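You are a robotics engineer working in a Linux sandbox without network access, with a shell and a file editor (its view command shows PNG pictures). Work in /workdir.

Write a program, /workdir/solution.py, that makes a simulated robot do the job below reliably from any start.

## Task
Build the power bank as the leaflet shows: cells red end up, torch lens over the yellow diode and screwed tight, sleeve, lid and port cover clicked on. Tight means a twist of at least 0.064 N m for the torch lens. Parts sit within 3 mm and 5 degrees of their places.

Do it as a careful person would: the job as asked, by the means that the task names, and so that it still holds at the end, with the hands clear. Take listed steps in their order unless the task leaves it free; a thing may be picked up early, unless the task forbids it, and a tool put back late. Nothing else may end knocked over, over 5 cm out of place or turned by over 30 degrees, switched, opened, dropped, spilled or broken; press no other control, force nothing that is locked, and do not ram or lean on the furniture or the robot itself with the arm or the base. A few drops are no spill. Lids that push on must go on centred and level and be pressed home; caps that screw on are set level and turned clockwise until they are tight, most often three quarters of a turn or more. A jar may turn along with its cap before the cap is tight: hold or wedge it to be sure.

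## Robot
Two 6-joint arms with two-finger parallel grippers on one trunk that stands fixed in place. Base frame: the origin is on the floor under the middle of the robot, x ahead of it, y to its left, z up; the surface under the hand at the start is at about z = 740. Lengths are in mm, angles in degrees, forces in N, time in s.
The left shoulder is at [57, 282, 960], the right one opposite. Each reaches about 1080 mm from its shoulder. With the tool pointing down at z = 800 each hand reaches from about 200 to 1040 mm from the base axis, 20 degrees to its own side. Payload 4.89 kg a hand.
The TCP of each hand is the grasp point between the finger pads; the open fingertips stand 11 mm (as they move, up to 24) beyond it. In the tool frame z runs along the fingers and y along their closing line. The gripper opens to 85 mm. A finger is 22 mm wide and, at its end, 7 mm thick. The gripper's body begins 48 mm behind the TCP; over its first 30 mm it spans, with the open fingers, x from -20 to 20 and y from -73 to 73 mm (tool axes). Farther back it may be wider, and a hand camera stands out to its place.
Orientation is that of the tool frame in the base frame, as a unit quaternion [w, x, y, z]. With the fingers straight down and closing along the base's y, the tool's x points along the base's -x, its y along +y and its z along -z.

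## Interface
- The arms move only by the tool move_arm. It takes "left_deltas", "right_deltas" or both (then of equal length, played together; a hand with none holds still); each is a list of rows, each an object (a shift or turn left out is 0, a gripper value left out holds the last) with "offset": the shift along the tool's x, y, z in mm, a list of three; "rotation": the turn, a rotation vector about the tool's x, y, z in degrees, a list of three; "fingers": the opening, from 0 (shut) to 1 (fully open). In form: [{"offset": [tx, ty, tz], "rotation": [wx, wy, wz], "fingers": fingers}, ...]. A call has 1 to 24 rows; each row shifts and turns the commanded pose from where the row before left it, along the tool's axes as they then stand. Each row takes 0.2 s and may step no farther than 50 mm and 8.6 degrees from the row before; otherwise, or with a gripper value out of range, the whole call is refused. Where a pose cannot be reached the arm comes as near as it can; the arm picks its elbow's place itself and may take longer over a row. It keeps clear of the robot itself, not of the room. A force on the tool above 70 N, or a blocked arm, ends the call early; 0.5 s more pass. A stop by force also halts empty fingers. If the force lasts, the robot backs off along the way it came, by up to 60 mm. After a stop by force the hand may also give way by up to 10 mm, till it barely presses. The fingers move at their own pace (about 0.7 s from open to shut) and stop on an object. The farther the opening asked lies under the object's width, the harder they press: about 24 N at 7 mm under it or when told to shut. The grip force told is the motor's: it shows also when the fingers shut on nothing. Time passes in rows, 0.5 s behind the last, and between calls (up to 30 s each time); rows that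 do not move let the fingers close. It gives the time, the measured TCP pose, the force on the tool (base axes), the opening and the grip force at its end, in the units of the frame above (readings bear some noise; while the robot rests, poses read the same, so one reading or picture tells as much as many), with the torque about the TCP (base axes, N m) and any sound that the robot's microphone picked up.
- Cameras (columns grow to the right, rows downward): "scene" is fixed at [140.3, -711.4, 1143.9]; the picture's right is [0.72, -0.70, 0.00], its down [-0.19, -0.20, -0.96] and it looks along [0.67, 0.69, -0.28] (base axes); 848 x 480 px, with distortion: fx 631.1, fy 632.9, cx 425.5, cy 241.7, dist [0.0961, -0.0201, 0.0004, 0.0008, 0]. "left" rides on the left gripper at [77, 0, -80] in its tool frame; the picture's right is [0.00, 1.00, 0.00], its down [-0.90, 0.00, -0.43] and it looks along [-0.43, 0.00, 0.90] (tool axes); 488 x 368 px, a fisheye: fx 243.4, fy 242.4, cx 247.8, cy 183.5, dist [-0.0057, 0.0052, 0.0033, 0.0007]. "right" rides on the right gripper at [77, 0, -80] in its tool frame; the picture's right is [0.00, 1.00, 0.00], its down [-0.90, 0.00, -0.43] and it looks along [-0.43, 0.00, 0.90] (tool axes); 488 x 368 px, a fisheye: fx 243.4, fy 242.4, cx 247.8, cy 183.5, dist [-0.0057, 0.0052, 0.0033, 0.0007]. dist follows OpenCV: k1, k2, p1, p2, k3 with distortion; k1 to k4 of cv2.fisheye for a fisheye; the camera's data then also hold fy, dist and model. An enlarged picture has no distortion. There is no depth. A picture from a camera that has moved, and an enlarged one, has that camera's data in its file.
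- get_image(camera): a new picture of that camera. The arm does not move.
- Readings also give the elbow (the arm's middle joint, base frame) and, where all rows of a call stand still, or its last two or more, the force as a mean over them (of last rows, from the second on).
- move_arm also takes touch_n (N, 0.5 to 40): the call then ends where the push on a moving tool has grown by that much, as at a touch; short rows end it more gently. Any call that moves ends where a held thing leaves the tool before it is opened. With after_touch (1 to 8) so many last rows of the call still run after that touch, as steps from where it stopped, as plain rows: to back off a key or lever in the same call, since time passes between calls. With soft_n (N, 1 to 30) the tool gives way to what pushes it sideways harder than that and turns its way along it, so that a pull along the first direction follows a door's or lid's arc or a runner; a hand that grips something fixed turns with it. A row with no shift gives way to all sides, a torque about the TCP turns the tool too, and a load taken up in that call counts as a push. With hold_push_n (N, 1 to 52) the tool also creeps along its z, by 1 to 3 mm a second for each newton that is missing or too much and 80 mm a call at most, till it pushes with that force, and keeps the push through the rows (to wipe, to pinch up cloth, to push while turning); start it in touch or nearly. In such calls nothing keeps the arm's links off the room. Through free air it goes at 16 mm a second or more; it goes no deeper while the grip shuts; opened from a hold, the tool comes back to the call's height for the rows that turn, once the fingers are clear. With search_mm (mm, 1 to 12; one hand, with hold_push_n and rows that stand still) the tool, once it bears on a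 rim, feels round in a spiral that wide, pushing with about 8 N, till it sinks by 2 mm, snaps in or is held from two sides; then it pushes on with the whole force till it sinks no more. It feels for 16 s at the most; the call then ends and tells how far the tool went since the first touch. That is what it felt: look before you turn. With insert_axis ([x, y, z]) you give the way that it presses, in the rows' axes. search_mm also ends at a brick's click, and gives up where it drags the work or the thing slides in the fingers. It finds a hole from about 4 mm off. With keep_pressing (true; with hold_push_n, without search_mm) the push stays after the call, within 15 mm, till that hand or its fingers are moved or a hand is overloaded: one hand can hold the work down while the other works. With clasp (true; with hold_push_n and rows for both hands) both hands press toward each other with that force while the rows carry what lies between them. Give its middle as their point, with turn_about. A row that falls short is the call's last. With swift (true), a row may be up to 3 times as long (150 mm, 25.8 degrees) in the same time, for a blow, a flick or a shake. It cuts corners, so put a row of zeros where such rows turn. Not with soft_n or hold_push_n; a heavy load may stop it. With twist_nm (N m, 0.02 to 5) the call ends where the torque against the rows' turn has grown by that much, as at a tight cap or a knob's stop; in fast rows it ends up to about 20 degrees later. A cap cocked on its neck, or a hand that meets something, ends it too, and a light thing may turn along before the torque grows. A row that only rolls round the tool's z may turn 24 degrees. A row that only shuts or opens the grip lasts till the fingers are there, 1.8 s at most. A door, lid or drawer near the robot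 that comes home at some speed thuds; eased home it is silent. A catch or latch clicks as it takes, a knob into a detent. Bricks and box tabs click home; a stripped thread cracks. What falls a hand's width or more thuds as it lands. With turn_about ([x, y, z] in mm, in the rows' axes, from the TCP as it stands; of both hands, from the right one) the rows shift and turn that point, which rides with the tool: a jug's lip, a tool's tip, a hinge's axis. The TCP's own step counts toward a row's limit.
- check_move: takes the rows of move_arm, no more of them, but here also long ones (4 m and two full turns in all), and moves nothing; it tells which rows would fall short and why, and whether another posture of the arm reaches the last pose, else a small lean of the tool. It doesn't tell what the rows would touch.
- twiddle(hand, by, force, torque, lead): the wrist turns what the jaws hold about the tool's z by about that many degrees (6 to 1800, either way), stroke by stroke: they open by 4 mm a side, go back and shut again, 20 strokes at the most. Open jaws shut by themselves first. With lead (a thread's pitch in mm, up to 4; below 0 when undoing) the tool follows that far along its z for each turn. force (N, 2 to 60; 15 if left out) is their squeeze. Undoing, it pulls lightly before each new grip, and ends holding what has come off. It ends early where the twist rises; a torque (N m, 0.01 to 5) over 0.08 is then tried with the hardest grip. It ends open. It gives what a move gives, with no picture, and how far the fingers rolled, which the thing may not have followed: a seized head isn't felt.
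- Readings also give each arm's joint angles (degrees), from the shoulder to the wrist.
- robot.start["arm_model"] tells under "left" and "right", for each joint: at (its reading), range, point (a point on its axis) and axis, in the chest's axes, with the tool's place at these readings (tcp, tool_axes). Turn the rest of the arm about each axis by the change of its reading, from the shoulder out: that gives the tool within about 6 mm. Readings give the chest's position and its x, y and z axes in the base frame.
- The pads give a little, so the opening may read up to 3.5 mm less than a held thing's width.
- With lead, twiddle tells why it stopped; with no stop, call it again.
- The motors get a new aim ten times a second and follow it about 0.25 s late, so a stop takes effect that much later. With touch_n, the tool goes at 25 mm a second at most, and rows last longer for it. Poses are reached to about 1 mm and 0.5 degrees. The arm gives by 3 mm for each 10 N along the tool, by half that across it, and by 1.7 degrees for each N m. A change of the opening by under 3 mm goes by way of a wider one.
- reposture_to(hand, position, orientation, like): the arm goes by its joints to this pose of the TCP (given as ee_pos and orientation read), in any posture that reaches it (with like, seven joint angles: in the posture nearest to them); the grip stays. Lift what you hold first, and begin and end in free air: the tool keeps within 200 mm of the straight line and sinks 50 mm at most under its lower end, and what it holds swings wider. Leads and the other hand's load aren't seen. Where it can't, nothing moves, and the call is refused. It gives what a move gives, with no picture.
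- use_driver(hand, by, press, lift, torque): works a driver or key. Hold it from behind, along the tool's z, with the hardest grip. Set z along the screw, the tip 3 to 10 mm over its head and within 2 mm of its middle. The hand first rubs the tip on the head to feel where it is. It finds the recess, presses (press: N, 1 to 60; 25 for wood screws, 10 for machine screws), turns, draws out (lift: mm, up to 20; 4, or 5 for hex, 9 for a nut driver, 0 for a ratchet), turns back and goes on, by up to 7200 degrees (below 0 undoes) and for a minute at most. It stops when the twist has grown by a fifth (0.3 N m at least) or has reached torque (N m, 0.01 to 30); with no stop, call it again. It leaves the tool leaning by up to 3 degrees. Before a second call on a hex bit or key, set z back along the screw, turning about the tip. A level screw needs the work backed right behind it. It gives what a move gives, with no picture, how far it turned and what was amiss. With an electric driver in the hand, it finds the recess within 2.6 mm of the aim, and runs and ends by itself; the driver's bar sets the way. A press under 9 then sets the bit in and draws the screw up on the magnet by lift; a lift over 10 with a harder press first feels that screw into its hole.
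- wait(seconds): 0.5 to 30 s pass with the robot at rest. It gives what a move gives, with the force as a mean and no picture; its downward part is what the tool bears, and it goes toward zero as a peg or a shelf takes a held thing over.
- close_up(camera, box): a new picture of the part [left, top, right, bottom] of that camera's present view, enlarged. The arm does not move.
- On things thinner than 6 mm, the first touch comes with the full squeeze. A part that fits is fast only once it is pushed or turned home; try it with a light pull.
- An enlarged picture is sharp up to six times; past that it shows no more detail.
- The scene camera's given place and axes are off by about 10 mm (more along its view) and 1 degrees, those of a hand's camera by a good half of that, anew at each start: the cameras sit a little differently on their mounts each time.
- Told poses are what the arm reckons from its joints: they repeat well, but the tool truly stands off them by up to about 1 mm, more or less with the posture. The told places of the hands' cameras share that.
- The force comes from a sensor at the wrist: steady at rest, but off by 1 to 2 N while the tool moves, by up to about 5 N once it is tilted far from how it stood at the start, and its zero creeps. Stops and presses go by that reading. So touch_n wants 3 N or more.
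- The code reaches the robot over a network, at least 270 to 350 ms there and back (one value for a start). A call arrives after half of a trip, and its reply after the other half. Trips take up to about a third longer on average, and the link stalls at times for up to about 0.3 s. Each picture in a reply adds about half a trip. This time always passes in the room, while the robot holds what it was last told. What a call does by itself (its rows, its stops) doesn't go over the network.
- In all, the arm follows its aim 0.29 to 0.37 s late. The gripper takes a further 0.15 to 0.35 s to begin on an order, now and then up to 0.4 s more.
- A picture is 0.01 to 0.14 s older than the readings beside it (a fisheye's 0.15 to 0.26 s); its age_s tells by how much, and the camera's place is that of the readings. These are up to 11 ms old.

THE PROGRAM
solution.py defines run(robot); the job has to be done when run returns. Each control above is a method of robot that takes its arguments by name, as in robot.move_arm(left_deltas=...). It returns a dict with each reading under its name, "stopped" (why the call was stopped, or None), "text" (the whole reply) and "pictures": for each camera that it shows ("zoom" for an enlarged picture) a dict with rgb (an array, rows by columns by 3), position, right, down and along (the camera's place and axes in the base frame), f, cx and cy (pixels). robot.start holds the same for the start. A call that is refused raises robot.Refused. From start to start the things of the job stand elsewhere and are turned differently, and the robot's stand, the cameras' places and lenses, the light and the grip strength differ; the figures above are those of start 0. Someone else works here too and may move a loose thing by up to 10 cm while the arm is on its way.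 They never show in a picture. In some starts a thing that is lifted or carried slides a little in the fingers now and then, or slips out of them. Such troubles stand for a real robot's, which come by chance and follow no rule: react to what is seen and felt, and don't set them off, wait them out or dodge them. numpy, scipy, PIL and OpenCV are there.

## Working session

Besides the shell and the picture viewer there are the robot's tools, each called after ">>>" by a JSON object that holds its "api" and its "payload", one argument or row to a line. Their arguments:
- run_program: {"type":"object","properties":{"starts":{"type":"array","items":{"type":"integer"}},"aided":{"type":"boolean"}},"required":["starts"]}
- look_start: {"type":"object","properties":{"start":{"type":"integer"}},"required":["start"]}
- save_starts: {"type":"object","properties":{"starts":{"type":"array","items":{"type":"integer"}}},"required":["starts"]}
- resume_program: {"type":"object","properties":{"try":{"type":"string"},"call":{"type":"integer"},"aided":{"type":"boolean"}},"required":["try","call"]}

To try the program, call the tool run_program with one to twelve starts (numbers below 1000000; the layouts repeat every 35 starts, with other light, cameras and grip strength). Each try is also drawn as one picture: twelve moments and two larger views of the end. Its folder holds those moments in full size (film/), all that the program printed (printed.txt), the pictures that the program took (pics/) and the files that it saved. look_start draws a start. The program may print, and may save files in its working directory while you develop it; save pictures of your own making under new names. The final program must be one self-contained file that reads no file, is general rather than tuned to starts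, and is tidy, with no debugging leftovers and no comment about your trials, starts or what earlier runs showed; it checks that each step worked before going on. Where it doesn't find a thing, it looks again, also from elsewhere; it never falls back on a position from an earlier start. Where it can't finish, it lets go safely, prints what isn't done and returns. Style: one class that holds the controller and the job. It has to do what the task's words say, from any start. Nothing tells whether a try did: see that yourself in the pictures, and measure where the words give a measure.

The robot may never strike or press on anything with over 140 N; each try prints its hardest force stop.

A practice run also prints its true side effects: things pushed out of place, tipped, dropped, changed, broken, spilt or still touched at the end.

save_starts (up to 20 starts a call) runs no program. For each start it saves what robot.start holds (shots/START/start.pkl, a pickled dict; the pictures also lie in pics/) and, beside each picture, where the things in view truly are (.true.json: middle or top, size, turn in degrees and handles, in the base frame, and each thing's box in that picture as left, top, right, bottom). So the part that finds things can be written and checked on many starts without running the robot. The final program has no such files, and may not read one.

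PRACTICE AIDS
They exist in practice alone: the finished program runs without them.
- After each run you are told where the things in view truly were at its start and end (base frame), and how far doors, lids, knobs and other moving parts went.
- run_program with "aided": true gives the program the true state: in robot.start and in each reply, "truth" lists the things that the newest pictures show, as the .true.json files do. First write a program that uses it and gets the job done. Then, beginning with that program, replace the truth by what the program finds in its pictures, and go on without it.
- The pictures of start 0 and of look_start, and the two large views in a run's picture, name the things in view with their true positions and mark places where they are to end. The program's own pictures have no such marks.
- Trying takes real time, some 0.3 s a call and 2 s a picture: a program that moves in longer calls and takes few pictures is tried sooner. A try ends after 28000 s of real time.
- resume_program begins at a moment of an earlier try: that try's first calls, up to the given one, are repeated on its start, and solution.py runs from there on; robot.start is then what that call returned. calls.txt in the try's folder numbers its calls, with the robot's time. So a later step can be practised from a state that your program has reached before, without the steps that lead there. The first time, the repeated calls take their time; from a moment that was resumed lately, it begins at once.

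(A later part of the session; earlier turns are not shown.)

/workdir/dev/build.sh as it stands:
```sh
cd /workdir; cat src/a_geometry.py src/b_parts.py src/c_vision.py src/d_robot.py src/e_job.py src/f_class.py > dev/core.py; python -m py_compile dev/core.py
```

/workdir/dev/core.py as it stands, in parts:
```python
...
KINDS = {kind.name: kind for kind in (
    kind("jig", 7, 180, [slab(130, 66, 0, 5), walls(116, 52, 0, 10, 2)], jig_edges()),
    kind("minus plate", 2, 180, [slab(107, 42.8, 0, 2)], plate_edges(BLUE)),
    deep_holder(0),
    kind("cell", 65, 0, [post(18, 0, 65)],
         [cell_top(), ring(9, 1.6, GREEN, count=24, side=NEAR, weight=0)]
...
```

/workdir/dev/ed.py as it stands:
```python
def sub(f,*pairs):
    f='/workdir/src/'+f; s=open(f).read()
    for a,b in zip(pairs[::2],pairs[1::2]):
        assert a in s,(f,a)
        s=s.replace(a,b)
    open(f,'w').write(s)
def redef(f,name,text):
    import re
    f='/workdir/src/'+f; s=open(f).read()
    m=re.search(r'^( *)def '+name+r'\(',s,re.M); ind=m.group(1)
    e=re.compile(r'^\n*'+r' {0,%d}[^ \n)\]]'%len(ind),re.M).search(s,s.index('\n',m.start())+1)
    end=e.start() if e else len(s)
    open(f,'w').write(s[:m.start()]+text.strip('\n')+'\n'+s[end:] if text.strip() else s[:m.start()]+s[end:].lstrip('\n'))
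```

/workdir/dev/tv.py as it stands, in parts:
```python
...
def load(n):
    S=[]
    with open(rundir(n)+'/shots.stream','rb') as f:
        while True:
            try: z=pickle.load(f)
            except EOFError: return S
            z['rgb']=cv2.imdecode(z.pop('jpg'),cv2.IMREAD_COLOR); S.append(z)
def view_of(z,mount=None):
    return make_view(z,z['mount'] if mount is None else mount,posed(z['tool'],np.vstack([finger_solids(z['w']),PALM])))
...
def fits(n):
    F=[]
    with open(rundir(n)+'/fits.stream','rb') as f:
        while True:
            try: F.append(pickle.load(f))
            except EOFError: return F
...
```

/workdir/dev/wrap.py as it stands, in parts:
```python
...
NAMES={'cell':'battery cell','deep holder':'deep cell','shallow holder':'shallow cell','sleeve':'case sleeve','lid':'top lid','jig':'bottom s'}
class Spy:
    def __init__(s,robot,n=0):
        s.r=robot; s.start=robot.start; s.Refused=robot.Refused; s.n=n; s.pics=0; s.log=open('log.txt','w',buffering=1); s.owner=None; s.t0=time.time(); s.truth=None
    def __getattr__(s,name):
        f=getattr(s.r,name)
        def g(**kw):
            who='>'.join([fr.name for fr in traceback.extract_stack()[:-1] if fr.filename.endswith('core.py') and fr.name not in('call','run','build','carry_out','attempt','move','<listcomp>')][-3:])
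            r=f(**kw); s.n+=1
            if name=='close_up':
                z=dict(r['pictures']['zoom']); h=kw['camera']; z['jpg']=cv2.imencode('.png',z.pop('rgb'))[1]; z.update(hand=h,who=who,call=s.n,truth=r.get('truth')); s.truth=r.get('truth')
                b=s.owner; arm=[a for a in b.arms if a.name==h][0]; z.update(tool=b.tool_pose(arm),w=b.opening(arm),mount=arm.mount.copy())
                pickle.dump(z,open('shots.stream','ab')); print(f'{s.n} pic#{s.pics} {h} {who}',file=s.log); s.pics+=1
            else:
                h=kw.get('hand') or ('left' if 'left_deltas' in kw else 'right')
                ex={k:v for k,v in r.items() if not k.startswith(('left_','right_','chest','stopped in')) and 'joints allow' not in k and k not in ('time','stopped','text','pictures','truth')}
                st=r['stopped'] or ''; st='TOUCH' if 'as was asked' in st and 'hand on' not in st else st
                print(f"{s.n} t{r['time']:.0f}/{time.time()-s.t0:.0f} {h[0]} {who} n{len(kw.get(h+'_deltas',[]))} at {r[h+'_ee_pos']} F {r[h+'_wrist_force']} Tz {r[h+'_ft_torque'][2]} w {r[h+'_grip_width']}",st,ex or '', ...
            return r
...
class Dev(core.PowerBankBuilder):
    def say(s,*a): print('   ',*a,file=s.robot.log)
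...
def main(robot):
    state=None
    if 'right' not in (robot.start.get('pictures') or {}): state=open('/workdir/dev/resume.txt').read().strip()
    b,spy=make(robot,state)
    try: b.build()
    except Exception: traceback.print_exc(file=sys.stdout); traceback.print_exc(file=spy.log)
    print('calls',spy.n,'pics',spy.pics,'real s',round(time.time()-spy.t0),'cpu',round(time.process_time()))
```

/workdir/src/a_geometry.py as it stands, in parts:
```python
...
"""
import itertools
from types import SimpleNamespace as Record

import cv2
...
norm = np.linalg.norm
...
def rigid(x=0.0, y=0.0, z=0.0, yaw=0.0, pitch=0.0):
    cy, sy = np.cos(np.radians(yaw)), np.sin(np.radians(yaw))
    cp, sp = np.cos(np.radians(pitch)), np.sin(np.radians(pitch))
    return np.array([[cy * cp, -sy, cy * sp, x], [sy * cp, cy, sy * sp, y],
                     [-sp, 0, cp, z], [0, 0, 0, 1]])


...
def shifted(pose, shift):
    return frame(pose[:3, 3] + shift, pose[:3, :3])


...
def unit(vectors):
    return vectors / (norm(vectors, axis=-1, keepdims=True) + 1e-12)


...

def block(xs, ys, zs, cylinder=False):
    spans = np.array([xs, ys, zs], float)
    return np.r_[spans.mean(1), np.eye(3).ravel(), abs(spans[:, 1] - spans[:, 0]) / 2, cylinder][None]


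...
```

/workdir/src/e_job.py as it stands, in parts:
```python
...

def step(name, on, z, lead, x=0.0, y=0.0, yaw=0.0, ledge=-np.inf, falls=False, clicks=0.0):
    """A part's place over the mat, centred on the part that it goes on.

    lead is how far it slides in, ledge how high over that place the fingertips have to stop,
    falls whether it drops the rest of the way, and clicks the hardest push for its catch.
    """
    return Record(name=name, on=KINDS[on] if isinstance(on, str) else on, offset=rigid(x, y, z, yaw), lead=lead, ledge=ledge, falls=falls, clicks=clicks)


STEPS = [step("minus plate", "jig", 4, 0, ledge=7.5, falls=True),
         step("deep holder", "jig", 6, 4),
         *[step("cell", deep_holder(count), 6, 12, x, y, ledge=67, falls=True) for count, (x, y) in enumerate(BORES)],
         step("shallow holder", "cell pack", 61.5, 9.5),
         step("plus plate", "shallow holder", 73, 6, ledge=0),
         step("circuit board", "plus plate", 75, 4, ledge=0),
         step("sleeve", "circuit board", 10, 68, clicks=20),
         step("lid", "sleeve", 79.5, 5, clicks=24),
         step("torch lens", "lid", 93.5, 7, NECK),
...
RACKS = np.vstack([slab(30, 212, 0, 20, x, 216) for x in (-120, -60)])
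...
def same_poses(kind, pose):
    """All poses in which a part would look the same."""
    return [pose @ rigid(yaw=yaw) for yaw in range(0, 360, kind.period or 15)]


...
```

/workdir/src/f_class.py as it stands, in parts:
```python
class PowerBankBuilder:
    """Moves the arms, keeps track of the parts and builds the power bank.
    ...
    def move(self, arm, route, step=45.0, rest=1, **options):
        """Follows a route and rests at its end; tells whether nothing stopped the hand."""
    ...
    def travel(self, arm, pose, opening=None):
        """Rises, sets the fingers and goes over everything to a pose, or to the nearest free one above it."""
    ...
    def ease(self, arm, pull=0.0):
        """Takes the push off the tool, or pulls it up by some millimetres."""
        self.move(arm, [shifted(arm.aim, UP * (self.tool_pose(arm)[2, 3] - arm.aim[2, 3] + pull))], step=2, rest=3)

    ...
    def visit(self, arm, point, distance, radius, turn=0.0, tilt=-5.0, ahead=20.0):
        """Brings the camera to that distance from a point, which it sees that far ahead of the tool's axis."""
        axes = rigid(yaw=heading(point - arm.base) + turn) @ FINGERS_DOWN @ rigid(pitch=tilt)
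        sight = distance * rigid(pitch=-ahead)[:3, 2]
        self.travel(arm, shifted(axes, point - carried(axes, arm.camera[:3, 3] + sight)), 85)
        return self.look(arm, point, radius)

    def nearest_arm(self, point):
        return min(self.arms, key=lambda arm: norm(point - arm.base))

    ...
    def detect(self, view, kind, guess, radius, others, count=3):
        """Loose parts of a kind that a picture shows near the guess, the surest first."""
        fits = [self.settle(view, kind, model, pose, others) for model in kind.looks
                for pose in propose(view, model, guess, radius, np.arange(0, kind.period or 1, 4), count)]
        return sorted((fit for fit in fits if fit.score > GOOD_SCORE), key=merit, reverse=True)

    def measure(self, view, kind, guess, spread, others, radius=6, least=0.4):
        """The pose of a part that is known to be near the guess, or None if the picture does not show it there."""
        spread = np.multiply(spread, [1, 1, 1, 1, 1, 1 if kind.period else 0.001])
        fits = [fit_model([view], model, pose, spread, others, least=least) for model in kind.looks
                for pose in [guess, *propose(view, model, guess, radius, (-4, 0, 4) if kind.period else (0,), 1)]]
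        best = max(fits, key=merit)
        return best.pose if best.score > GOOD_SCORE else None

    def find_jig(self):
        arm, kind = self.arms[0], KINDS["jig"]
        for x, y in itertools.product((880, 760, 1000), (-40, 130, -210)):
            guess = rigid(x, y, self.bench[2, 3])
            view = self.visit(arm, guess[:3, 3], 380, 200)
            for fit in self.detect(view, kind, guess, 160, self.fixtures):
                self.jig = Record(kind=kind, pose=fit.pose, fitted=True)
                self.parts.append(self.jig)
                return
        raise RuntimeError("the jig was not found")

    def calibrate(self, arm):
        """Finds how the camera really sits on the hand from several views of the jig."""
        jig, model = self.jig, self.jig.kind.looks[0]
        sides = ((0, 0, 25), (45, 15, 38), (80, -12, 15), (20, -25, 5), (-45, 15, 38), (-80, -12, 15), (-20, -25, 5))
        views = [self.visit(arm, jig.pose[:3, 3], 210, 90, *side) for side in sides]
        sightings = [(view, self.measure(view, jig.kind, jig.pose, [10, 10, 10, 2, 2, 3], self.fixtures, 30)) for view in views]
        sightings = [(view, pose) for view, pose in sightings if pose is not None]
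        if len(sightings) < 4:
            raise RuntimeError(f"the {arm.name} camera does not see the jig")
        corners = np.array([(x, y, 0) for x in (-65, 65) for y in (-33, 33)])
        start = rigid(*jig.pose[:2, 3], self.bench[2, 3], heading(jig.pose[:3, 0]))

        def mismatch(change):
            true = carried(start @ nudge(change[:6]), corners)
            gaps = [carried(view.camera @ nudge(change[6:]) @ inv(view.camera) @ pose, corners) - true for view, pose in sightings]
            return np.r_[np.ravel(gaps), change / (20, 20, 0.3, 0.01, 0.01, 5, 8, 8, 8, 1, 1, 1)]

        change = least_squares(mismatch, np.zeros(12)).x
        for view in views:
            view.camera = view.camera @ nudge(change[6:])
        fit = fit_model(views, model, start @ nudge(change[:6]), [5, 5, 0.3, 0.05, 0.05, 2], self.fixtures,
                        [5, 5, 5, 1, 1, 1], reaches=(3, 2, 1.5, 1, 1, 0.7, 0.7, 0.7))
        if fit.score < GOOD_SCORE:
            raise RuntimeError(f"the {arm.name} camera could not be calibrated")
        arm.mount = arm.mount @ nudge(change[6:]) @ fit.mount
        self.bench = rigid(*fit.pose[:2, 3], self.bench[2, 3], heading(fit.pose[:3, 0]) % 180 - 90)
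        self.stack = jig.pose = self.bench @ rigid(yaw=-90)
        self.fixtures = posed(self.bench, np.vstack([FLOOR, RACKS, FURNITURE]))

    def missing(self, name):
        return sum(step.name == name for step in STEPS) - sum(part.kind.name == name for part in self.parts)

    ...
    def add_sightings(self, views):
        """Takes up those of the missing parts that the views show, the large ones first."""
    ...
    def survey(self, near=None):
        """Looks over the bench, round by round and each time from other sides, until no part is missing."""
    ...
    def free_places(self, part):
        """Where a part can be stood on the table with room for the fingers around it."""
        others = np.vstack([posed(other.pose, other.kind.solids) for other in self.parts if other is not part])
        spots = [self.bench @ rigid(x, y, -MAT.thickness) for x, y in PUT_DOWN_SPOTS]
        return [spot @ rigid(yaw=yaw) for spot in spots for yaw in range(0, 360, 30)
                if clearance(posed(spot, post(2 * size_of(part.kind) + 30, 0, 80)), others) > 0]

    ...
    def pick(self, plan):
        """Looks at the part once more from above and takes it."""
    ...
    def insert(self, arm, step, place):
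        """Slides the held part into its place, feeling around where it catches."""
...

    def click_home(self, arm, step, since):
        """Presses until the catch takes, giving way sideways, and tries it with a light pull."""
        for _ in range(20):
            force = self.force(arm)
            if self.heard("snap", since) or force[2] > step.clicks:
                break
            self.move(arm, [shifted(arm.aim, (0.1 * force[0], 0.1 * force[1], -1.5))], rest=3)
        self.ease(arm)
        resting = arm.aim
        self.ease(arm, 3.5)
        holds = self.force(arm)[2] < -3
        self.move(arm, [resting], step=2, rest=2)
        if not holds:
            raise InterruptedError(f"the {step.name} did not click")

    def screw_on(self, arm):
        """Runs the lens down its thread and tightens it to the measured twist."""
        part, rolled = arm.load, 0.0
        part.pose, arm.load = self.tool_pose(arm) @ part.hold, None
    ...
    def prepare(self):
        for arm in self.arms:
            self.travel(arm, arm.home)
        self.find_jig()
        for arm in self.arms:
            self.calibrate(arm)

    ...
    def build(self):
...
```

```bash
cd /workdir; for s in 11 6 2; do echo == $s; grep "STEP 18" -A 16 runs/029_start$s/log.txt | cut -c1-200 | tail -9; done; grep "STEP 15" -A 70 runs/029_start22/log.txt | cut -c1-200 | grep -v "pic#"
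```

```text
== 11
    detect port cover ['[ 974.97 -463.83  747.98] yaw 0.1 tilt 0.0 sc 1.00'] 
307 t849/956 r pick>lower n17 at [971.6, -463.7, 777.5] F [0.5, -0.1, 0.8] Tz 0.03 w 28.0  
    lowered True off [ 0.01  0.14 -0.28] [0.01 0.08 0.02] slack 46
308 t850/959 r pick>grip n1 at [971.6, -463.7, 777.7] F [0.0, -0.5, 1.1] Tz 0.02 w 12.0  
309 t854/965 r travel n16 at [911.7, -117.0, 882.9] F [0.7, -0.1, 0.1] Tz 0.0 w 12.0  
310 pic#87 right insert>measure_hold>look
    measure port cover [ 914.82 -116.85  853.08] yaw -0.1 tilt 0.2 d [-0.28  0.04 -0.03] [-0.03 -0.01  0.31] sc 0.85 
311 t857/968 r insert n5 at [912.0, -117.8, 877.5] F [0.3, 0.1, 0.5] Tz 0.03 w 12.0  
312 t859/972 r insert>lower n6 at [912.0, -117.8, 869.8] F [0.3, -0.6, 0.5] Tz 0.01 w 12.0 TOUCH {'heard': 'snap'}
== 6
    detect port cover ['[ 932.83 -377.    747.98] yaw 166.4 tilt 0.0 sc 1.00'] 
344 t919/969 r pick>lower n17 at [933.6, -376.8, 777.0] F [0.4, 0.2, 0.3] Tz 0.03 w 27.9  
    lowered True off [0.77 0.2  0.52] [-0.1   0.12 -0.13] slack 51
345 t921/972 r pick>grip n1 at [933.8, -376.8, 777.8] F [0.2, 0.1, 1.0] Tz 0.01 w 11.9  
346 t925/977 r travel n17 at [866.1, -19.3, 881.6] F [0.3, 0.0, 0.6] Tz 0.01 w 11.9  
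347 pic#98 right insert>measure_hold>look
    measure port cover [865.27 -19.92 852.82] yaw 0.3 tilt 0.5 d [-0.71 -0.57 -0.29] [0.   0.22 0.62] sc 1.00 
348 t928/981 r insert n5 at [866.7, -18.9, 876.7] F [0.0, 0.4, 0.6] Tz 0.01 w 11.9  
349 t930/987 r insert>lower n6 at [866.8, -19.3, 869.3] F [-0.5, -0.1, -0.2] Tz 0.02 w 11.9 TOUCH {'heard': 'snap'}
== 2
    detect port cover ['[ 913.9  -449.66  748.  ] yaw 159.3 tilt 0.0 sc 1.00'] 
310 t834/877 r pick>lower n17 at [914.2, -450.0, 776.6] F [-1.1, 0.7, 0.7] Tz 0.02 w 28.0  
    lowered True off [ 0.3  -0.34  0.1 ] [ 0.   -0.   -0.27] slack 71
311 t836/881 r pick>grip n1 at [914.2, -449.9, 776.8] F [-0.5, 0.5, 0.9] Tz 0.01 w 11.9  
312 t840/886 r travel n16 at [864.6, -118.4, 882.6] F [-1.5, 1.2, 0.1] Tz 0.0 w 11.9  
313 pic#89 right insert>measure_hold>look
    measure port cover [ 864.03 -118.3   854.04] yaw -0.4 tilt 0.2 d [-0.63  0.04 -0.06] [ 0.02 -0.   -0.25] sc 1.00 
314 t842/890 r insert n5 at [865.6, -118.6, 876.0] F [-0.4, 0.8, 0.0] Tz 0.0 w 11.9  
315 t844/893 r insert>lower n6 at [865.4, -119.1, 868.9] F [-1.3, 0.3, -0.3] Tz 0.02 w 11.9 TOUCH {'heard': 'snap'}
    ===== STEP 15 sleeve at call 239 real 566
    attempt at call 239
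    plan sleeve [915.27 289.13 748.12] yaw 90.0 tilt 0.0 0.1s left cost 27.1 grasp [-2.86  0.   75.92] tilt 8 open 68 rolls -93 -73
240 t608/569 r sight_stack>travel>travel n19 at [459.1, -399.2, 1018.6] F [0.6, 0.1, 0.3] Tz -0.02 w 84.8  
241 t613/571 l sight_stack>travel n19 at [865.0, 7.5, 894.3] F [-0.3, 0.4, 0.2] Tz 0.03 w 84.8  
    measure circuit board [864.34   3.62 822.59] yaw -89.9 tilt 0.1 d [ 0.19 -0.41 -0.41] [-0.01 -0.05 -0.17] sc 0.86 | mid [864.3   3.6 823.4] true [865.0, 4.0, 826.0] -90.0 0
243 t618/574 l pick>travel n13 at [916.3, 292.5, 857.1] F [-0.3, 0.7, 0.7] Tz 0.03 w 68.0  
    detect sleeve ['[914.94 289.63 748.65] yaw 90.0 tilt 0.0 sc 1.00'] | mid [914.9 289.6 785.7] true [915.0, 290.0, 785.0] -90.0 0
245 t622/578 l pick>lower n9 at [915.4, 292.9, 825.7] F [-0.2, 0.3, 0.7] Tz 0.06 w 68.0  
    lowered True off [0.46 0.41 1.13] [-0.4   0.13  0.07] slack 60
246 t624/580 l pick>grip n1 at [915.6, 293.3, 825.9] F [-0.4, 1.2, 0.7] Tz 0.04 w 51.7  
247 t628/584 l travel n15 at [865.4, 6.6, 917.7] F [-0.4, 0.6, -0.7] Tz 0.03 w 51.7  
    measure sleeve [865.39   3.2  841.5 ] yaw -90.0 tilt 0.1 d [ 0.38 -0.01 -0.29] [-0.01 -0.   -0.02] sc 0.90 | mid [865.4   3.3 878.5] true [866.0, 3.0, 878.0] -90.0 1
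249 t631/587 l insert n5 at [864.5, 7.3, 905.6] F [-0.4, 1.0, -0.3] Tz 0.02 w 51.7  
250 t637/594 l insert>lower n24 at [864.9, 7.7, 842.4] F [0.0, -0.1, -0.1] Tz 0.03 w 51.7  
251 t638/598 l insert>lower n4 at [865.1, 7.8, 835.7] F [0.6, 2.0, -0.2] Tz 0.0 w 51.7 TOUCH {'heard': 'snap'}
    lowered True off [0.78 0.93 4.49] [-0.22 -0.03  0.06] slack 31
252 t640/601 l click_home>ease n4 at [865.1, 7.8, 835.7] F [0.5, 2.5, -0.8] Tz 0.0 w 51.7  
253 t642/605 l click_home>ease n5 at [865.2, 7.9, 837.8] F [-0.1, 0.9, -5.9] Tz -0.01 w 51.7  
254 t644/608 l click_home n4 at [865.2, 8.0, 835.7] F [-1.1, 1.5, -1.8] Tz 0.0 w 51.7  
255 t646/611 l let_go n4 at [864.5, 8.1, 866.4] F [0.1, 0.0, -0.1] Tz 0.0 w 64.8  
256 t649/613 l confirm>travel n6 at [864.8, 8.2, 901.6] F [-0.9, 0.6, 0.1] Tz 0.02 w 85.1  
    measure sleeve [864.4    4.09 758.71] yaw -89.9 tilt 0.1 d [-0.46  0.06  0.71] [-0.14 -0.04  0.01] sc 1.00 | mid [864.5   4.1 795.7] true [865.0, 5.0, 795.0] -90.0 0
    ===== STEP 16 lid at call 257 real 614
    attempt at call 257
    plan lid [914.56 149.43 748.73] yaw -89.7 tilt 0.0 0.2s left cost 22.7 grasp [ 0.    0.   27.09] tilt 0 open 68 rolls -81 -71
    measure sleeve [864.53   4.07 758.67] yaw -89.9 tilt 0.1 d [-0.44  0.19  0.67] [-0.04 -0.06  0.02] sc 1.00 | mid [864.6   4.1 795.7] true [865.0, 5.0, 795.0] -90.0 0
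258 t653/616 l pick>travel n9 at [914.5, 149.9, 847.0] F [0.5, 0.3, 0.4] Tz 0.02 w 68.4  
    detect lid ['[914.85 149.13 748.87] yaw -90.0 tilt 0.0 sc 1.00'] 
260 t658/621 l pick>lower n16 at [915.0, 149.4, 776.9] F [-0.2, 0.1, 0.4] Tz 0.01 w 68.4  
    lowered True off [0.14 0.27 0.95] [0.24 0.09 0.17] slack 28
261 t661/623 l pick>grip n1 at [915.0, 149.3, 777.3] F [-0.5, 0.3, 0.5] Tz 0.01 w 51.7  
262 t664/627 l travel n11 at [864.7, 3.5, 873.8] F [-0.2, 0.2, 0.3] Tz 0.03 w 51.7  
    measure lid [864.59   3.8  844.95] yaw -90.0 tilt 0.2 d [-0.3  -0.03 -1.77] [ 0.2  -0.19  0.09] sc 0.92 
264 t667/630 l insert n5 at [864.4, 3.6, 864.3] F [-0.3, 0.6, -0.1] Tz 0.01 w 51.7  
265 t669/633 l insert>lower n7 at [864.1, 4.0, 856.5] F [0.0, 0.5, 1.0] Tz 0.06 w 51.7 TOUCH 
    lowered True off [-0.56  0.33  3.15] [-0.04 -0.19  0.04] slack 8
266 t671/637 l click_home n4 at [864.2, 3.7, 856.5] F [0.0, 0.8, 3.1] Tz 0.02 w 51.7  
267 t673/642 l click_home n4 at [864.0, 3.7, 856.4] F [0.5, 0.9, 6.1] Tz 0.02 w 51.7  
268 t675/646 l click_home n4 at [864.2, 4.1, 856.3] F [-0.6, 0.1, 7.9] Tz 0.02 w 51.7  
269 t676/650 l click_home n4 at [864.3, 4.0, 856.2] F [-0.6, 0.9, 10.9] Tz 0.01 w 51.7  
270 t678/654 l click_home n4 at [864.3, 3.9, 856.1] F [-0.4, 0.9, 13.1] Tz 0.02 w 51.7  
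271 t680/658 l click_home n4 at [864.6, 3.6, 856.1] F [-1.2, 1.1, 14.5] Tz 0.03 w 51.7  
272 t682/662 l click_home n4 at [864.4, 3.8, 855.1] F [-0.6, 0.5, 16.6] Tz 0.01 w 51.7  {'heard': 'snap'}
273 t684/668 l click_home>ease n8 at [864.3, 3.9, 855.3] F [-0.1, 0.1, 1.1] Tz 0.0 w 51.7  
274 t687/674 l click_home>ease n5 at [864.4, 3.8, 856.5] F [-0.4, -0.1, -6.5] Tz 0.01 w 51.7  
275 t688/678 l click_home n4 at [864.8, 3.7, 855.2] F [0.8, 0.1, 1.4] Tz 0.0 w 51.7  
276 t691/681 l let_go n4 at [864.7, 3.9, 885.1] F [-0.1, 0.4, 0.3] Tz 0.0 w 64.4  
277 t693/683 l confirm>travel n6 at [855.5, 6.7, 920.0] F [0.1, 0.4, 0.1] Tz 0.0 w 85.1  
    measure lid [864.78   3.83 827.02] yaw -90.0 tilt 0.3 d [ 0.24  0.25 -0.48] [-0.28  0.02 -0.12] sc 1.00 
    ===== STEP 17 torch lens at call 278 real 684
    attempt at call 278
    plan torch lens [ 925.17 -250.52  748.  ] yaw 0.0 tilt 0.0 0.0s right cost 22.2 grasp [ 0.    0.   26.93] tilt 0 open 41 rolls 13 13
279 t699/689 l sight_stack>travel>travel n19 at [458.8, 398.4, 1019.7] F [0.0, -0.1, 0.5] Tz 0.02 w 85.1  
280 t704/692 r sight_stack>travel n18 at [863.8, -33.2, 928.6] F [0.2, 0.1, 0.4] Tz 0.01 w 84.8  
    measure lid [865.25   4.05 827.15] yaw -90.0 tilt 0.1 d [ 0.02  0.72 -0.35] [-0.08 -0.05 -0.14] sc 1.00 
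282 t708/696 r pick>travel n11 at [924.9, -250.0, 852.2] F [0.2, -0.8, 0.8] Tz 0.0 w 41.6  
    detect torch lens ['[ 925.66 -250.46  748.  ] yaw 0.0 tilt 0.0 sc 1.00'] 
284 t713/700 r pick>lower n17 at [925.9, -250.2, 775.6] F [-0.3, -0.6, 0.8] Tz -0.02 w 41.6  
    lowered True off [0.24 0.26 0.66] [-0.1  -0.13 -0.14] slack 43
285 t716/704 r pick>grip n1 at [925.9, -250.2, 775.5] F [-0.1, -0.3, 0.8] Tz -0.02 w 24.8  
286 t719/709 r travel n13 at [864.9, -33.5, 888.3] F [0.0, -0.4, 0.2] Tz 0.01 w 24.8  
```

```bash
cd /workdir; cat > tmp/e1.py <<'EOF'
import sys; sys.path.insert(0,'dev')
from ed import *
sub('e_job.py',
 'ledge=-np.inf, falls=False, clicks=0.0):','ledge=-np.inf, falls=False, clicks=0.0, pull=0.0):',
 '''    falls whether it drops the rest of the way, and clicks the hardest push for its catch.
    """
    return Record(name=name, on=KINDS[on] if isinstance(on, str) else on, offset=rigid(x, y, z, yaw), lead=lead, ledge=ledge, falls=falls, clicks=clicks)''',
 '''    falls whether it drops the rest of the way, clicks the hardest push for its catch, and pull
    how far the hand pulls to try that catch.
    """
    return Record(name=name, on=KINDS[on] if isinstance(on, str) else on, offset=rigid(x, y, z, yaw),
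                  lead=lead, ledge=ledge, falls=falls, clicks=clicks, pull=pull)''',
 'clicks=20)','clicks=20, pull=3.5)','clicks=24)','clicks=24, pull=3.5)')
redef('f_class.py','heard','''
    def latched(self, since):
        """Whether the last sound of a catch since that call was its taking."""
        return re.findall("snap|pop", " ".join(self.sounds[since:]))[-1:] == ["snap"]
''')
sub('a_geometry.py','import itertools\n','import itertools\nimport re\n')
redef('f_class.py','click_home','''
    def click_home(self, arm, step, since):
        """Presses until the catch takes, giving way sideways, and tries it with a light pull."""
        for _ in range(20):
            force = self.force(arm)
            if self.latched(since) and force[2] > 2 or force[2] > step.clicks:
                break
            self.move(arm, [shifted(arm.aim, (0.1 * force[0], 0.1 * force[1], -1.5))], rest=3)
        holds = self.latched(since)
        if step.pull:
            self.ease(arm)
            resting = arm.aim
            self.ease(arm, step.pull)
            holds = self.force(arm)[2] < -3
            self.move(arm, [resting], step=2, rest=2)
        if not holds:
            raise InterruptedError(f"the {step.name} did not click")
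''')
sub('f_class.py','''        sightings = [(view, self.measure(view, jig.kind, jig.pose, [10, 10, 10, 2, 2, 3], self.fixtures, 30)) for view in views]
        sightings = [(view, pose) for view, pose in sightings if pose is not None]
''','''        sightings = []
        for view in views:
            sight = unit(jig.pose[:3, 3] - view.camera[:3, 3])
            for depth in (0, -7, 7, -14, 14, -21, 21):
                pose = self.measure(view, jig.kind, shifted(jig.pose, depth * sight), [10, 10, 10, 2, 2, 3], RACKS[:0], 30)
                if pose is not None:
                    sightings.append((view, pose))
                    break
''')
EOF
python tmp/e1.py; sh dev/build.sh
cat > tmp/t1.py <<'EOF'
import sys; sys.path.insert(0,'/workdir/dev')
from tv import *
for run in sys.argv[1:]:
    S=load(run); F=fits(run); B=PowerBankBuilder.__new__(PowerBankBuilder); out=[]
    for op,n,name,guess,sp,others,a,r in F:
        if name=='jig' and 'calibrate' in S[n]['who']:
            v=view_of(S[n]); sight=unit(guess[:3,3]-v.camera[:3,3])
            ok=[d for d in (0,-7,7,-14,14,-21,21) if B.measure(v,KINDS['jig'],shifted(guess,d*sight),sp,RACKS[:0],30) is not None]
            out.append((r is not None,ok))
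    print(run,out)
EOF
python tmp/t1.py 29/14 29/6
grep -h -B3 "left the tool" runs/02[89]*/log.txt | grep -v "pic#\|lowered" | cut -c1-150
```

```text
29/14 [(True, [0, -7, 7, -14, -21]), (True, [0, -7, 7, -14, 14]), (True, [0, -7, 7, -14, 14]), (True, [0, -7, 7, -14]), (True, [0, -7, 7, -14, 14, -21]), (True, [0, -7, 7, -14]), (True, [0, -7, 7, -14, 14, 21]), (False, [0, -7, 7, -14, 14, 21]), (False, []), (False, [0, -7, 7, 14]), (True, [0, -7, 7, 14]), (False, [0, 7, 14]), (False, [0, -7, 7, 14, 21]), (False, [0, -7, 7, 14, 21])]
29/6 [(True, [0, -7, 7, -14, 14]), (True, [0, -7, 7, -14]), (True, [0, -7, 7, -14, 14]), (True, [0, -7, 7, -14, 14]), (True, [0, -7, 7, -14]), (True, [0, -7, 7, -14]), (True, [0, -7, 7, -14]), (True, [0, -7, 7, -14, -21]), (True, [0, -7, 7, -14, 14, -21]), (True, [0, -7, 7, -14, -21]), (True, [0, -7, 7, -14, -21]), (True, [0, -7, 7, -14]), (True, [0, -7, -14]), (True, [0, -7, 7, -14])]
235 t590/478 l pick>lower n7 at [915.1, 246.0, 826.1] F [0.2, 0.1, -0.2] Tz -0.03 w 68.4  
236 t592/481 l pick>grip n1 at [915.0, 246.0, 826.4] F [-0.2, -0.5, 1.6] Tz -0.05 w 51.5  
237 t594/483 l travel n15 at [911.5, 223.1, 908.5] F [0.7, 0.0, -2.2] Tz -0.02 w 0.0 stopped in row 8 (left hand): the held thing left the tool; the c
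--
243 t592/538 r pick>lower n9 at [563.1, 205.6, 815.1] F [-0.1, 0.5, 0.3] Tz 0.01 w 68.2  
244 t594/540 r pick>grip n1 at [563.2, 205.5, 815.4] F [0.0, 1.4, 0.5] Tz 0.01 w 51.4  
245 t597/541 r travel n19 at [605.4, 156.8, 909.6] F [-1.5, 2.3, 1.6] Tz 0.0 w 0.0 stopped in row 9 (right hand): the held thing left the tool; the co
--
137 t355/366 l pick>lower n9 at [744.3, 221.6, 820.8] F [-0.6, 0.2, -0.4] Tz 0.02 w 33.6  
138 t357/367 l pick>grip n1 at [745.1, 220.9, 821.1] F [-0.4, 0.3, 0.0] Tz 0.02 w 18.1  
139 t359/370 l travel n14 at [765.7, 186.0, 905.5] F [-0.6, 0.9, 0.0] Tz -0.01 w 0.0 stopped in row 9 (left hand): the held thing left the tool; the c
--
116 t302/324 r pick>lower n9 at [744.9, 128.7, 821.3] F [0.9, 0.5, 0.5] Tz 0.02 w 34.3  
117 t304/326 r pick>grip n1 at [745.0, 128.7, 821.7] F [1.4, 0.4, 1.7] Tz 0.02 w 17.9  
118 t306/327 r travel n13 at [759.0, 108.7, 906.7] F [-0.7, 2.1, 1.7] Tz 0.0 w 0.0 stopped in row 8 (right hand): the held thing left the tool; the co
--
312 t750/641 r pick>lower n9 at [746.2, 170.6, 821.0] F [0.6, -0.5, 1.1] Tz 0.02 w 34.1  
313 t751/644 r pick>grip n1 at [746.2, 170.6, 821.3] F [0.8, -0.2, 1.3] Tz 0.02 w 18.5  
314 t755/649 r travel n15 at [875.6, -89.1, 907.2] F [0.8, 0.7, 0.1] Tz 0.02 w 0.0 stopped in row 15 (right hand): the held thing left the tool; the c
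--
57 t160/201 r pick>lower n16 at [760.6, -200.8, 776.1] F [-0.5, 0.2, 0.4] Tz -0.03 w 59.1  
58 t162/203 r pick>grip n1 at [760.6, -200.8, 776.3] F [0.0, 0.3, 0.3] Tz -0.02 w 42.8  
59 t165/205 r travel n12 at [767.8, -188.1, 853.0] F [-0.4, 0.5, 0.3] Tz -0.02 w 5.3 stopped in row 7 (right hand): the held thing left the tool; the 
--
110 t278/296 r pick>lower n9 at [802.5, 126.0, 822.7] F [-0.2, -0.2, 1.1] Tz -0.02 w 34.4  
111 t280/297 r pick>grip n1 at [802.6, 126.0, 823.0] F [0.0, -1.0, 1.4] Tz -0.01 w 17.9  
112 t282/300 r travel n12 at [836.6, 38.9, 909.1] F [-1.0, 0.7, 1.7] Tz -0.02 w 0.0 stopped in row 10 (right hand): the held thing left the tool; the 
--
509 t1135/1718 l pick>lower n9 at [804.9, 213.4, 821.7] F [-0.6, 0.4, 0.9] Tz 0.0 w 33.9  
510 t1137/1721 l pick>grip n1 at [804.8, 213.4, 821.7] F [-0.5, 0.2, 1.5] Tz -0.01 w 17.9  
511 t1140/1724 l travel n13 at [813.6, 174.0, 904.8] F [-0.3, -0.7, 0.6] Tz 0.01 w 0.0 stopped in row 8 (left hand): the held thing left the tool; the
```

```bash
cd /workdir; grep -n "left the tool" runs/029_start3/log.txt | cut -c1-60; awk '/left the tool/{c=60} c&&c--' runs/029_start3/log.txt | grep -v "survey>" | cut -c1-190 | head -70
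```

```text
243:139 t359/370 l travel n14 at [765.7, 186.0, 905.5] F [-0
139 t359/370 l travel n14 at [765.7, 186.0, 905.5] F [-0.6, 0.9, 0.0] Tz -0.01 w 0.0 stopped in row 9 (left hand): the held thing left the tool; the commanded pose is now the measured one 
    TROUBLE the cell left the fingers
    found cell [743.75 246.01 748.01] yaw 0.0 tilt 0.0
    attempt at call 145
    plan cell [804.62 262.41 747.99] yaw 0.0 tilt 0.0 0.1s left cost 18.7 grasp [ 0.   0.  73.4] tilt 0 open 34 rolls -58 -59
146 t378/382 l sight_stack>travel n10 at [853.9, 48.5, 886.8] F [-1.2, 0.2, -0.2] Tz 0.01 w 85.3  
147 pic#50 left sight_stack>look
    measure deep holder [864.88   5.03 753.86] yaw -90.2 tilt 0.2 d [ 0.2   0.66 -0.14] [-0.07 -0.2   0.07] sc 0.99 | mid [864.9   5.1 768.9] true [865.0, 6.0, 769.0] 90.0 0
148 t383/385 l pick>travel n11 at [804.4, 263.1, 853.7] F [-1.2, 0.3, -0.1] Tz 0.01 w 34.0  
149 pic#51 left pick>look
    detect cell ['[804.52 263.11 748.  ] yaw 0.0 tilt 0.0 sc 1.00'] | mid [804.5 263.1 780.5] true [805.0, 263.0, 780.0] -168.0 0
150 t386/387 l pick>lower n9 at [804.8, 263.1, 822.1] F [-1.1, 0.8, -0.6] Tz 0.02 w 34.0  
    lowered True off [ 0.28 -0.02  0.7 ] [0.21 0.14 0.14] slack 160
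151 t388/389 l pick>grip n1 at [804.9, 263.3, 822.1] F [-0.5, 1.0, -0.4] Tz 0.02 w 18.1  
152 t392/392 l travel n13 at [854.2, 47.4, 907.4] F [-0.4, 0.7, -1.4] Tz 0.01 w 18.1  
153 pic#52 left insert>measure_hold>look
    measure cell [854.13  47.23 833.51] yaw -75.2 tilt 0.2 d [ 0.03 -0.2  -0.49] [ 0.   -0.11  0.  ] sc 1.00 | mid [854.1  47.3 866. ] true [854.0, 48.0, 866.0] 177.0 0
154 t395/395 l insert n8 at [855.3, 48.3, 861.2] F [-0.6, 0.6, -0.6] Tz 0.02 w 18.1  
155 t398/397 l insert>lower n9 at [854.8, 48.4, 845.8] F [-0.4, 0.1, -0.6] Tz 0.02 w 18.1  
    lowered True off [0.21 0.58 0.39] [-0.23 -0.22 -0.03] slack 39
156 t400/399 l let_go n4 at [855.0, 48.3, 875.2] F [-1.0, -0.3, -0.9] Tz -0.01 w 30.0  
157 t403/401 l confirm>travel n6 at [855.1, 48.0, 910.8] F [0.0, -0.1, 0.1] Tz 0.01 w 85.3  
158 pic#53 left confirm>look
    measure cell [854.7   48.31 753.82] yaw -75.2 tilt 0.0 d [-0.34  0.45 -0.18] [ 0.01  0.   -0.  ] sc 1.00 | mid [854.7  48.3 786.3] true [855.0, 49.0, 786.0] -176.0 0
    ===== STEP 8 cell at call 158 real 402
    attempt at call 158
    plan cell [743.75 246.01 748.01] yaw 0.0 tilt 0.0 0.3s None
    plan cell [744.19 262.49 747.99] yaw 0.0 tilt 0.0 0.3s None
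    plan cell [804.5  304.27 747.99] yaw 0.0 tilt 0.0 0.0s left cost 18.6 grasp [ 0.   0.  73.4] tilt 0 open 34 rolls -1 -58
    measure deep holder [864.99   4.65 753.43] yaw -90.4 tilt 0.1 d [ 0.37  0.11 -0.57] [-0.05 -0.11 -0.15] sc 0.97 | mid [865.    4.7 768.4] true [865.0, 6.0, 769.0] 90.0 0
159 t409/405 l pick>travel n15 at [804.6, 304.9, 853.4] F [-0.1, 0.6, 0.7] Tz 0.01 w 33.6  
160 pic#54 left pick>look
    detect cell ['[804.52 304.49 747.99] yaw 0.0 tilt 0.0 sc 1.00'] | mid [804.5 304.5 780.5] true [805.0, 305.0, 780.0] 145.0 0
161 t413/407 l pick>lower n9 at [804.8, 304.5, 821.5] F [-0.9, 0.4, 0.0] Tz 0.02 w 33.6  
    lowered True off [0.28 0.01 0.11] [-0.11  0.11 -0.07] slack 167
162 t414/408 l pick>grip n1 at [804.8, 304.5, 821.6] F [-0.3, 0.1, -0.4] Tz 0.02 w 18.1  
163 t419/412 l travel n17 at [854.0, 26.2, 907.3] F [-0.1, 0.8, -0.3] Tz 0.01 w 18.1  
164 pic#55 left insert>measure_hold>look
    measure cell [854.03  25.54 833.39] yaw -75.2 tilt 0.4 d [ 0.47  0.09 -0.51] [ 0.52 -0.01 -0.  ] sc 1.00 | mid [853.8  25.6 865.9] true [854.0, 26.0, 866.0] 70.0 1
165 t422/415 l insert n8 at [855.3, 26.5, 860.8] F [-0.5, -0.5, -0.6] Tz 0.03 w 18.1  
166 t424/417 l insert>lower n9 at [854.9, 26.9, 854.4] F [-0.9, 0.7, -0.5] Tz 0.02 w 18.1 TOUCH 
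167 t426/421 l insert>lower n3 at [854.8, 26.9, 852.2] F [-0.6, 0.7, -0.5] Tz 0.02 w 18.1  
168 t428/426 l insert>lower n5 at [855.0, 26.7, 845.9] F [-0.3, 0.7, -0.4] Tz 0.02 w 18.1  
    lowered True off [ 0.12 -0.01  0.35] [-0.33 -0.15 -0.18] slack 28
169 t430/428 l let_go n4 at [855.2, 26.6, 876.2] F [-0.5, -0.7, -0.6] Tz -0.01 w 30.0  
170 t433/430 l confirm>travel n6 at [855.5, 26.5, 910.7] F [-1.9, 0.4, -0.9] Tz 0.0 w 85.3  
171 pic#56 left confirm>look
    measure cell [854.64  26.59 753.8 ] yaw -75.4 tilt 0.0 d [-0.4   0.31 -0.2 ] [-0.01  0.    0.  ] sc 1.00 | mid [854.6  26.6 786.3] true [855.0, 27.0, 786.0] 71.0 0
    ===== STEP 9 cell at call 171 real 431
    attempt at call 171
    plan cell [743.75 246.01 748.01] yaw 0.0 tilt 0.0 0.4s None
    plan cell [744.19 262.49 747.99] yaw 0.0 tilt 0.0 0.4s None
    plan cell [744.29 304.51 747.99] yaw 0.0 tilt 0.0 0.0s left cost 18.0 grasp [ 0.   0.  73.4] tilt 0 open 34 rolls -47 -56
    measure deep holder [865.65   4.55 753.52] yaw -90.1 tilt 0.0 d [ 0.1   0.65 -0.48] [-0.02  0.03  0.33] sc 0.96 | mid [865.7   4.5 768.5] true [866.0, 5.0, 769.0] 90.0 0
```

```bash
cd /workdir; cat > tmp/e1.py <<'EOF'
import sys; sys.path.insert(0,'dev')
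from ed import *
sub('f_class.py','for depth in (0, -7, 7, -14, 14, -21, 21):','for depth in (0, 8, -8):','RACKS[:0], 30)','NOTHING, 30)',
 'self.detect(view, kind, guess, 160, self.fixtures)','self.detect(view, kind, guess, 160, NOTHING)',
 '[5, 5, 0.3, 0.05, 0.05, 2], self.fixtures,','[5, 5, 0.3, 0.05, 0.05, 2], NOTHING,')
sub('a_geometry.py','def block(','NOTHING = np.empty((0, 16))\n\n\ndef block(')
s=open('dev/wrap.py').read()
s=s.replace("            r=f(**kw); s.n+=1\n","""            arm=name=='move_arm' and [a for a in s.owner.arms if a.name+'_deltas' in kw][0]
            if arm and arm.load and who.endswith('travel') and s.sabotage(arm.load):
                rows=kw[arm.name+'_deltas']; k=min(len(rows)-1,int(s.rng.choice([3,4,5,5,6,6,7,8,10,13])))
                rows=[dict(x) for x in rows[:k+3]]; rows[k]['fingers']=min(1,(arm.load.width+8)/85)
                f(**{arm.name+'_deltas':rows}); s.n+=1; print('    DROPPED',arm.load.kind.name,'row',k,file=s.log); print('(test drop',arm.load.kind.name,k,')')
                r=dict(f(**{arm.name+'_deltas':[{'fingers':0}]})); r['stopped']='test drop'; s.n+=1
            else:
                r=f(**kw); s.n+=1
""").replace("s.truth=None\n","s.truth=None; s.sabotage=lambda part:False; s.rng=np.random.default_rng()\n",1)
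s=s.replace("    try: b.build()\n","""    try:
        mode=open('/workdir/dev/mode.py').read(); env=dict(globals(),b=b,spy=spy); exec(mode,env)
""")
open('dev/wrap.py','w').write(s)
EOF
python tmp/e1.py; sh dev/build.sh; echo "b.build()" > dev/mode.py; echo /workdir/runs/029_start22/states/301.pkl > dev/resume.txt
cat > dev/mode_stats.py <<'EOF'
def things(v):
    T=v.truth or []; return T if isinstance(T,list) else T.get('things',[])
b.prepare(); b.survey()
names=['sleeve','lid','torch lens','port cover','circuit board','plus plate','minus plate','shallow holder','deep holder']
home={p.kind.name:p.pose for p in b.parts}
seen_cells=[]
for name in names*4+['cell']*4:
    kind=KINDS[name]; loose=[p for p in b.parts if p.kind is kind and not p.fitted]
    if not loose: continue
    part=loose[spy.rng.integers(len(loose))]; step=[s for s in STEPS if s.name==name][0]
    try:
        plan=b.plan(part,same_poses(kind,b.stack@step.offset),True) or b.plan(part,b.free_places(part),False)
        if not plan: b.say('NOPLAN',name); continue
        arm=plan.arm; b.pick(plan)
        if name!='cell' and norm(part.pose[:3,3]-home[name][:3,3])>25:
            b.travel(arm,shifted(plan.pick,home[name][:3,3]-part.pose[:3,3]))
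        spy.sabotage=lambda p:True
        b.travel(arm,plan.place)
    except InterruptedError as e: b.say('TROUBLE',e)
    spy.sabotage=lambda p:False
    if b.last_seen is None: continue
    mid=rigid(*b.last_seen[:2],748); b.last_seen=None; arm=b.nearest_arm(mid[:3,3]); first=spy.pics
    v=b.visit(arm,mid[:3,3],330,165); v.middle=mid
    miss=b.missing; b.missing=lambda n:miss(n) if n==name else 0
    if name!='cell': b.add_sightings([v])
    T=[t for t in things(v) if NAMES.get(name,name) in t['name'] and (name!='cell' or t['tilt']>3 and all(norm(np.subtract(t['centre'],c))>3 for c in seen_cells))]
    if miss(name):
        if T:
            for turn in (0,55,-55): b.visit(arm,np.array(T[0]['centre'],float),220,90,turn,tilt=10,ahead=35)
        else:
            for turn in (50,-50): v=b.visit(arm,mid[:3,3],330,165,turn); v.middle=mid; name!='cell' and b.add_sightings([v])
    del b.missing
    if name=='cell': seen_cells+=[t['centre'] for t in T]
    b.say('RESULT',name,'pics',first,spy.pics-1,'at',mid[:2,3],'lost' if b.missing(name) else 'found',[(t['centre'],t['yaw'],t['tilt']) for t in T])
EOF
```

```text
(no output)
```

>>> {"api": "resume_program", "payload": {
  "try": "029_start22",
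  "call": 301,
  "aided": true
}}

```text
start 22: the program ran to its end; ended at 881 s after 16 calls; force stops 0; side effects: none; picture: runs/030_start22/film.png
truly, at the start (base frame, mm): minus plate middle [760.0, -150.0, 757.0], turned -90.0 degrees; deep cell holder middle [1023.0, -288.0, 759.0], turned 119.0 degrees; battery cell middle [745.0, 305.0, 780.0], turned -90.0 degrees; battery cell middle [745.0, 263.0, 780.0], turned -43.0 degrees; battery cell middle [745.0, 221.0, 780.0], turned 4.0 degrees; battery cell middle [745.0, 179.0, 780.0], turned 51.0 degrees; battery cell middle [745.0, 137.0, 780.0], turned 98.0 degrees; battery cell middle [805.0, 305.0, 780.0], turned 145.0 degrees; battery cell middle [805.0, 263.0, 780.0], turned -168.0 degrees; battery cell middle [805.0, 221.0, 780.0], turned -121.0 degrees; battery cell middle [805.0, 179.0, 780.0], turned -74.0 degrees; battery cell middle [838.0, 117.0, 780.0], turned -141.0 degrees; shallow cell holder middle [744.0, 44.0, 758.0], turned -35.0 degrees; plus plate middle [842.0, -290.0, 757.0], turned -90.0 degrees; circuit board middle [925.0, -150.0, 760.0], turned -90.0 degrees; case sleeve middle [915.0, 290.0, 785.0], turned -90.0 degrees
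truly, at the end (base frame, mm): minus plate middle [865.0, 6.0, 753.0], turned -90.0 degrees; battery cell middle [853.0, -38.0, 786.0], turned -105.0 degrees; battery cell middle [854.0, 5.0, 786.0], turned -101.0 degrees; battery cell middle [854.0, 48.0, 786.0], turned 39.0 degrees; battery cell middle [876.0, -16.0, 786.0], turned 74.0 degrees; battery cell middle [876.0, 26.0, 786.0], turned 120.0 degrees; battery cell middle [854.0, -16.0, 786.0], turned 133.0 degrees; battery cell middle [854.0, 26.0, 786.0], turned -139.0 degrees; battery cell middle [875.0, -38.0, 786.0], turned -110.0 degrees; battery cell middle [875.0, 5.0, 786.0], turned -68.0 degrees; battery cell middle [876.0, 48.0, 786.0], turned -152.0 degrees; shallow cell holder middle [865.0, 5.0, 819.0], turned -90.0 degrees; plus plate middle [865.0, 5.0, 822.0], turned -90.0 degrees; circuit board middle [865.0, 5.0, 826.0], turned -90.0 degrees; case sleeve middle [865.0, 5.0, 795.0], turned -90.0 degrees; top lid middle [865.0, 5.0, 836.0], turned -90.0 degrees
The power bank is built.
calls 317 pics 4 real s 66 cpu 2
```

View /workdir/runs/030_start22/film.png

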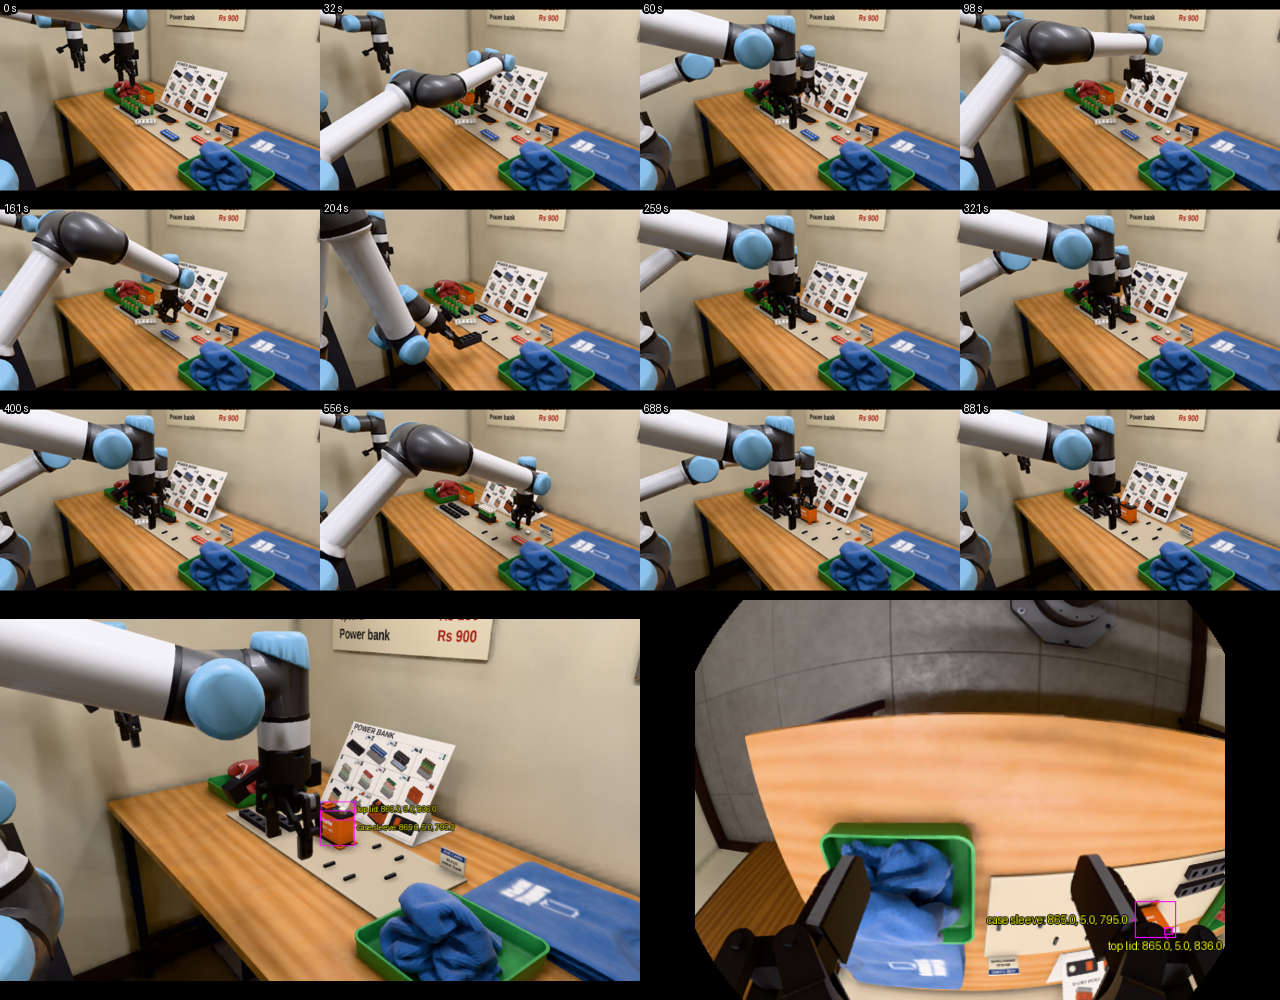

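```bash
cd /workdir; tail -16 runs/030_start22/log.txt | cut -c1-200; python dev/tv.py 30 4 400 0-3
```

```text
306 t855/18 r pick>lower n17 at [921.6, -314.9, 777.7] F [0.0, -0.7, 0.7] Tz 0.04 w 28.1  
    lowered True off [-0.06  0.63 -0.07] [-0.01 -0.15 -0.25] slack 91
307 t857/22 r pick>grip n1 at [921.6, -315.0, 777.9] F [0.4, -0.9, 1.0] Tz 0.04 w 12.1  
308 t861/29 r travel n16 at [862.4, 31.7, 883.7] F [0.2, -1.0, 1.1] Tz 0.03 w 12.1  
309 pic#2 right insert>measure_hold>look
    measure port cover [866.01  31.69 853.99] yaw -0.1 tilt 0.2 d [ 0.15 -0.06  0.08] [-0.04  0.02  0.5 ] sc 0.85 
310 t864/33 r insert n5 at [862.2, 31.5, 877.2] F [-0.1, -0.5, 0.5] Tz 0.02 w 12.1  
311 t866/40 r insert>lower n6 at [862.7, 31.6, 869.6] F [-0.8, -1.5, 1.0] Tz 0.02 w 12.1 TOUCH {'heard': 'snap'}
    lowered True off [0.6  0.41 1.38] [-0.25 -0.24  0.21] slack 24
312 t868/47 r click_home n4 at [862.5, 31.5, 869.5] F [0.2, -1.5, 2.9] Tz 0.06 w 12.1  
313 t870/52 r let_go n4 at [862.0, 31.2, 898.4] F [0.4, -0.4, 0.1] Tz 0.01 w 23.9  
314 t873/56 r confirm>travel n6 at [862.0, 31.5, 933.5] F [-0.2, -1.1, 0.4] Tz 0.03 w 85.1  
315 pic#3 right confirm>look
    measure port cover [865.1   31.06 840.75] yaw -1.1 tilt 1.2 d [-0.55 -0.04 -0.75] [ 0.1   1.21 -0.61] sc 1.00 
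316 t879/63 r withdraw>travel n19 at [459.6, -399.5, 1019.4] F [0.3, -0.7, 0.7] Tz -0.03 w 85.1  
317 t881/66 l withdraw>travel n5 at [459.5, 399.4, 1019.8] F [0.1, -0.4, -0.1] Tz 0.01 w 85.1  
```

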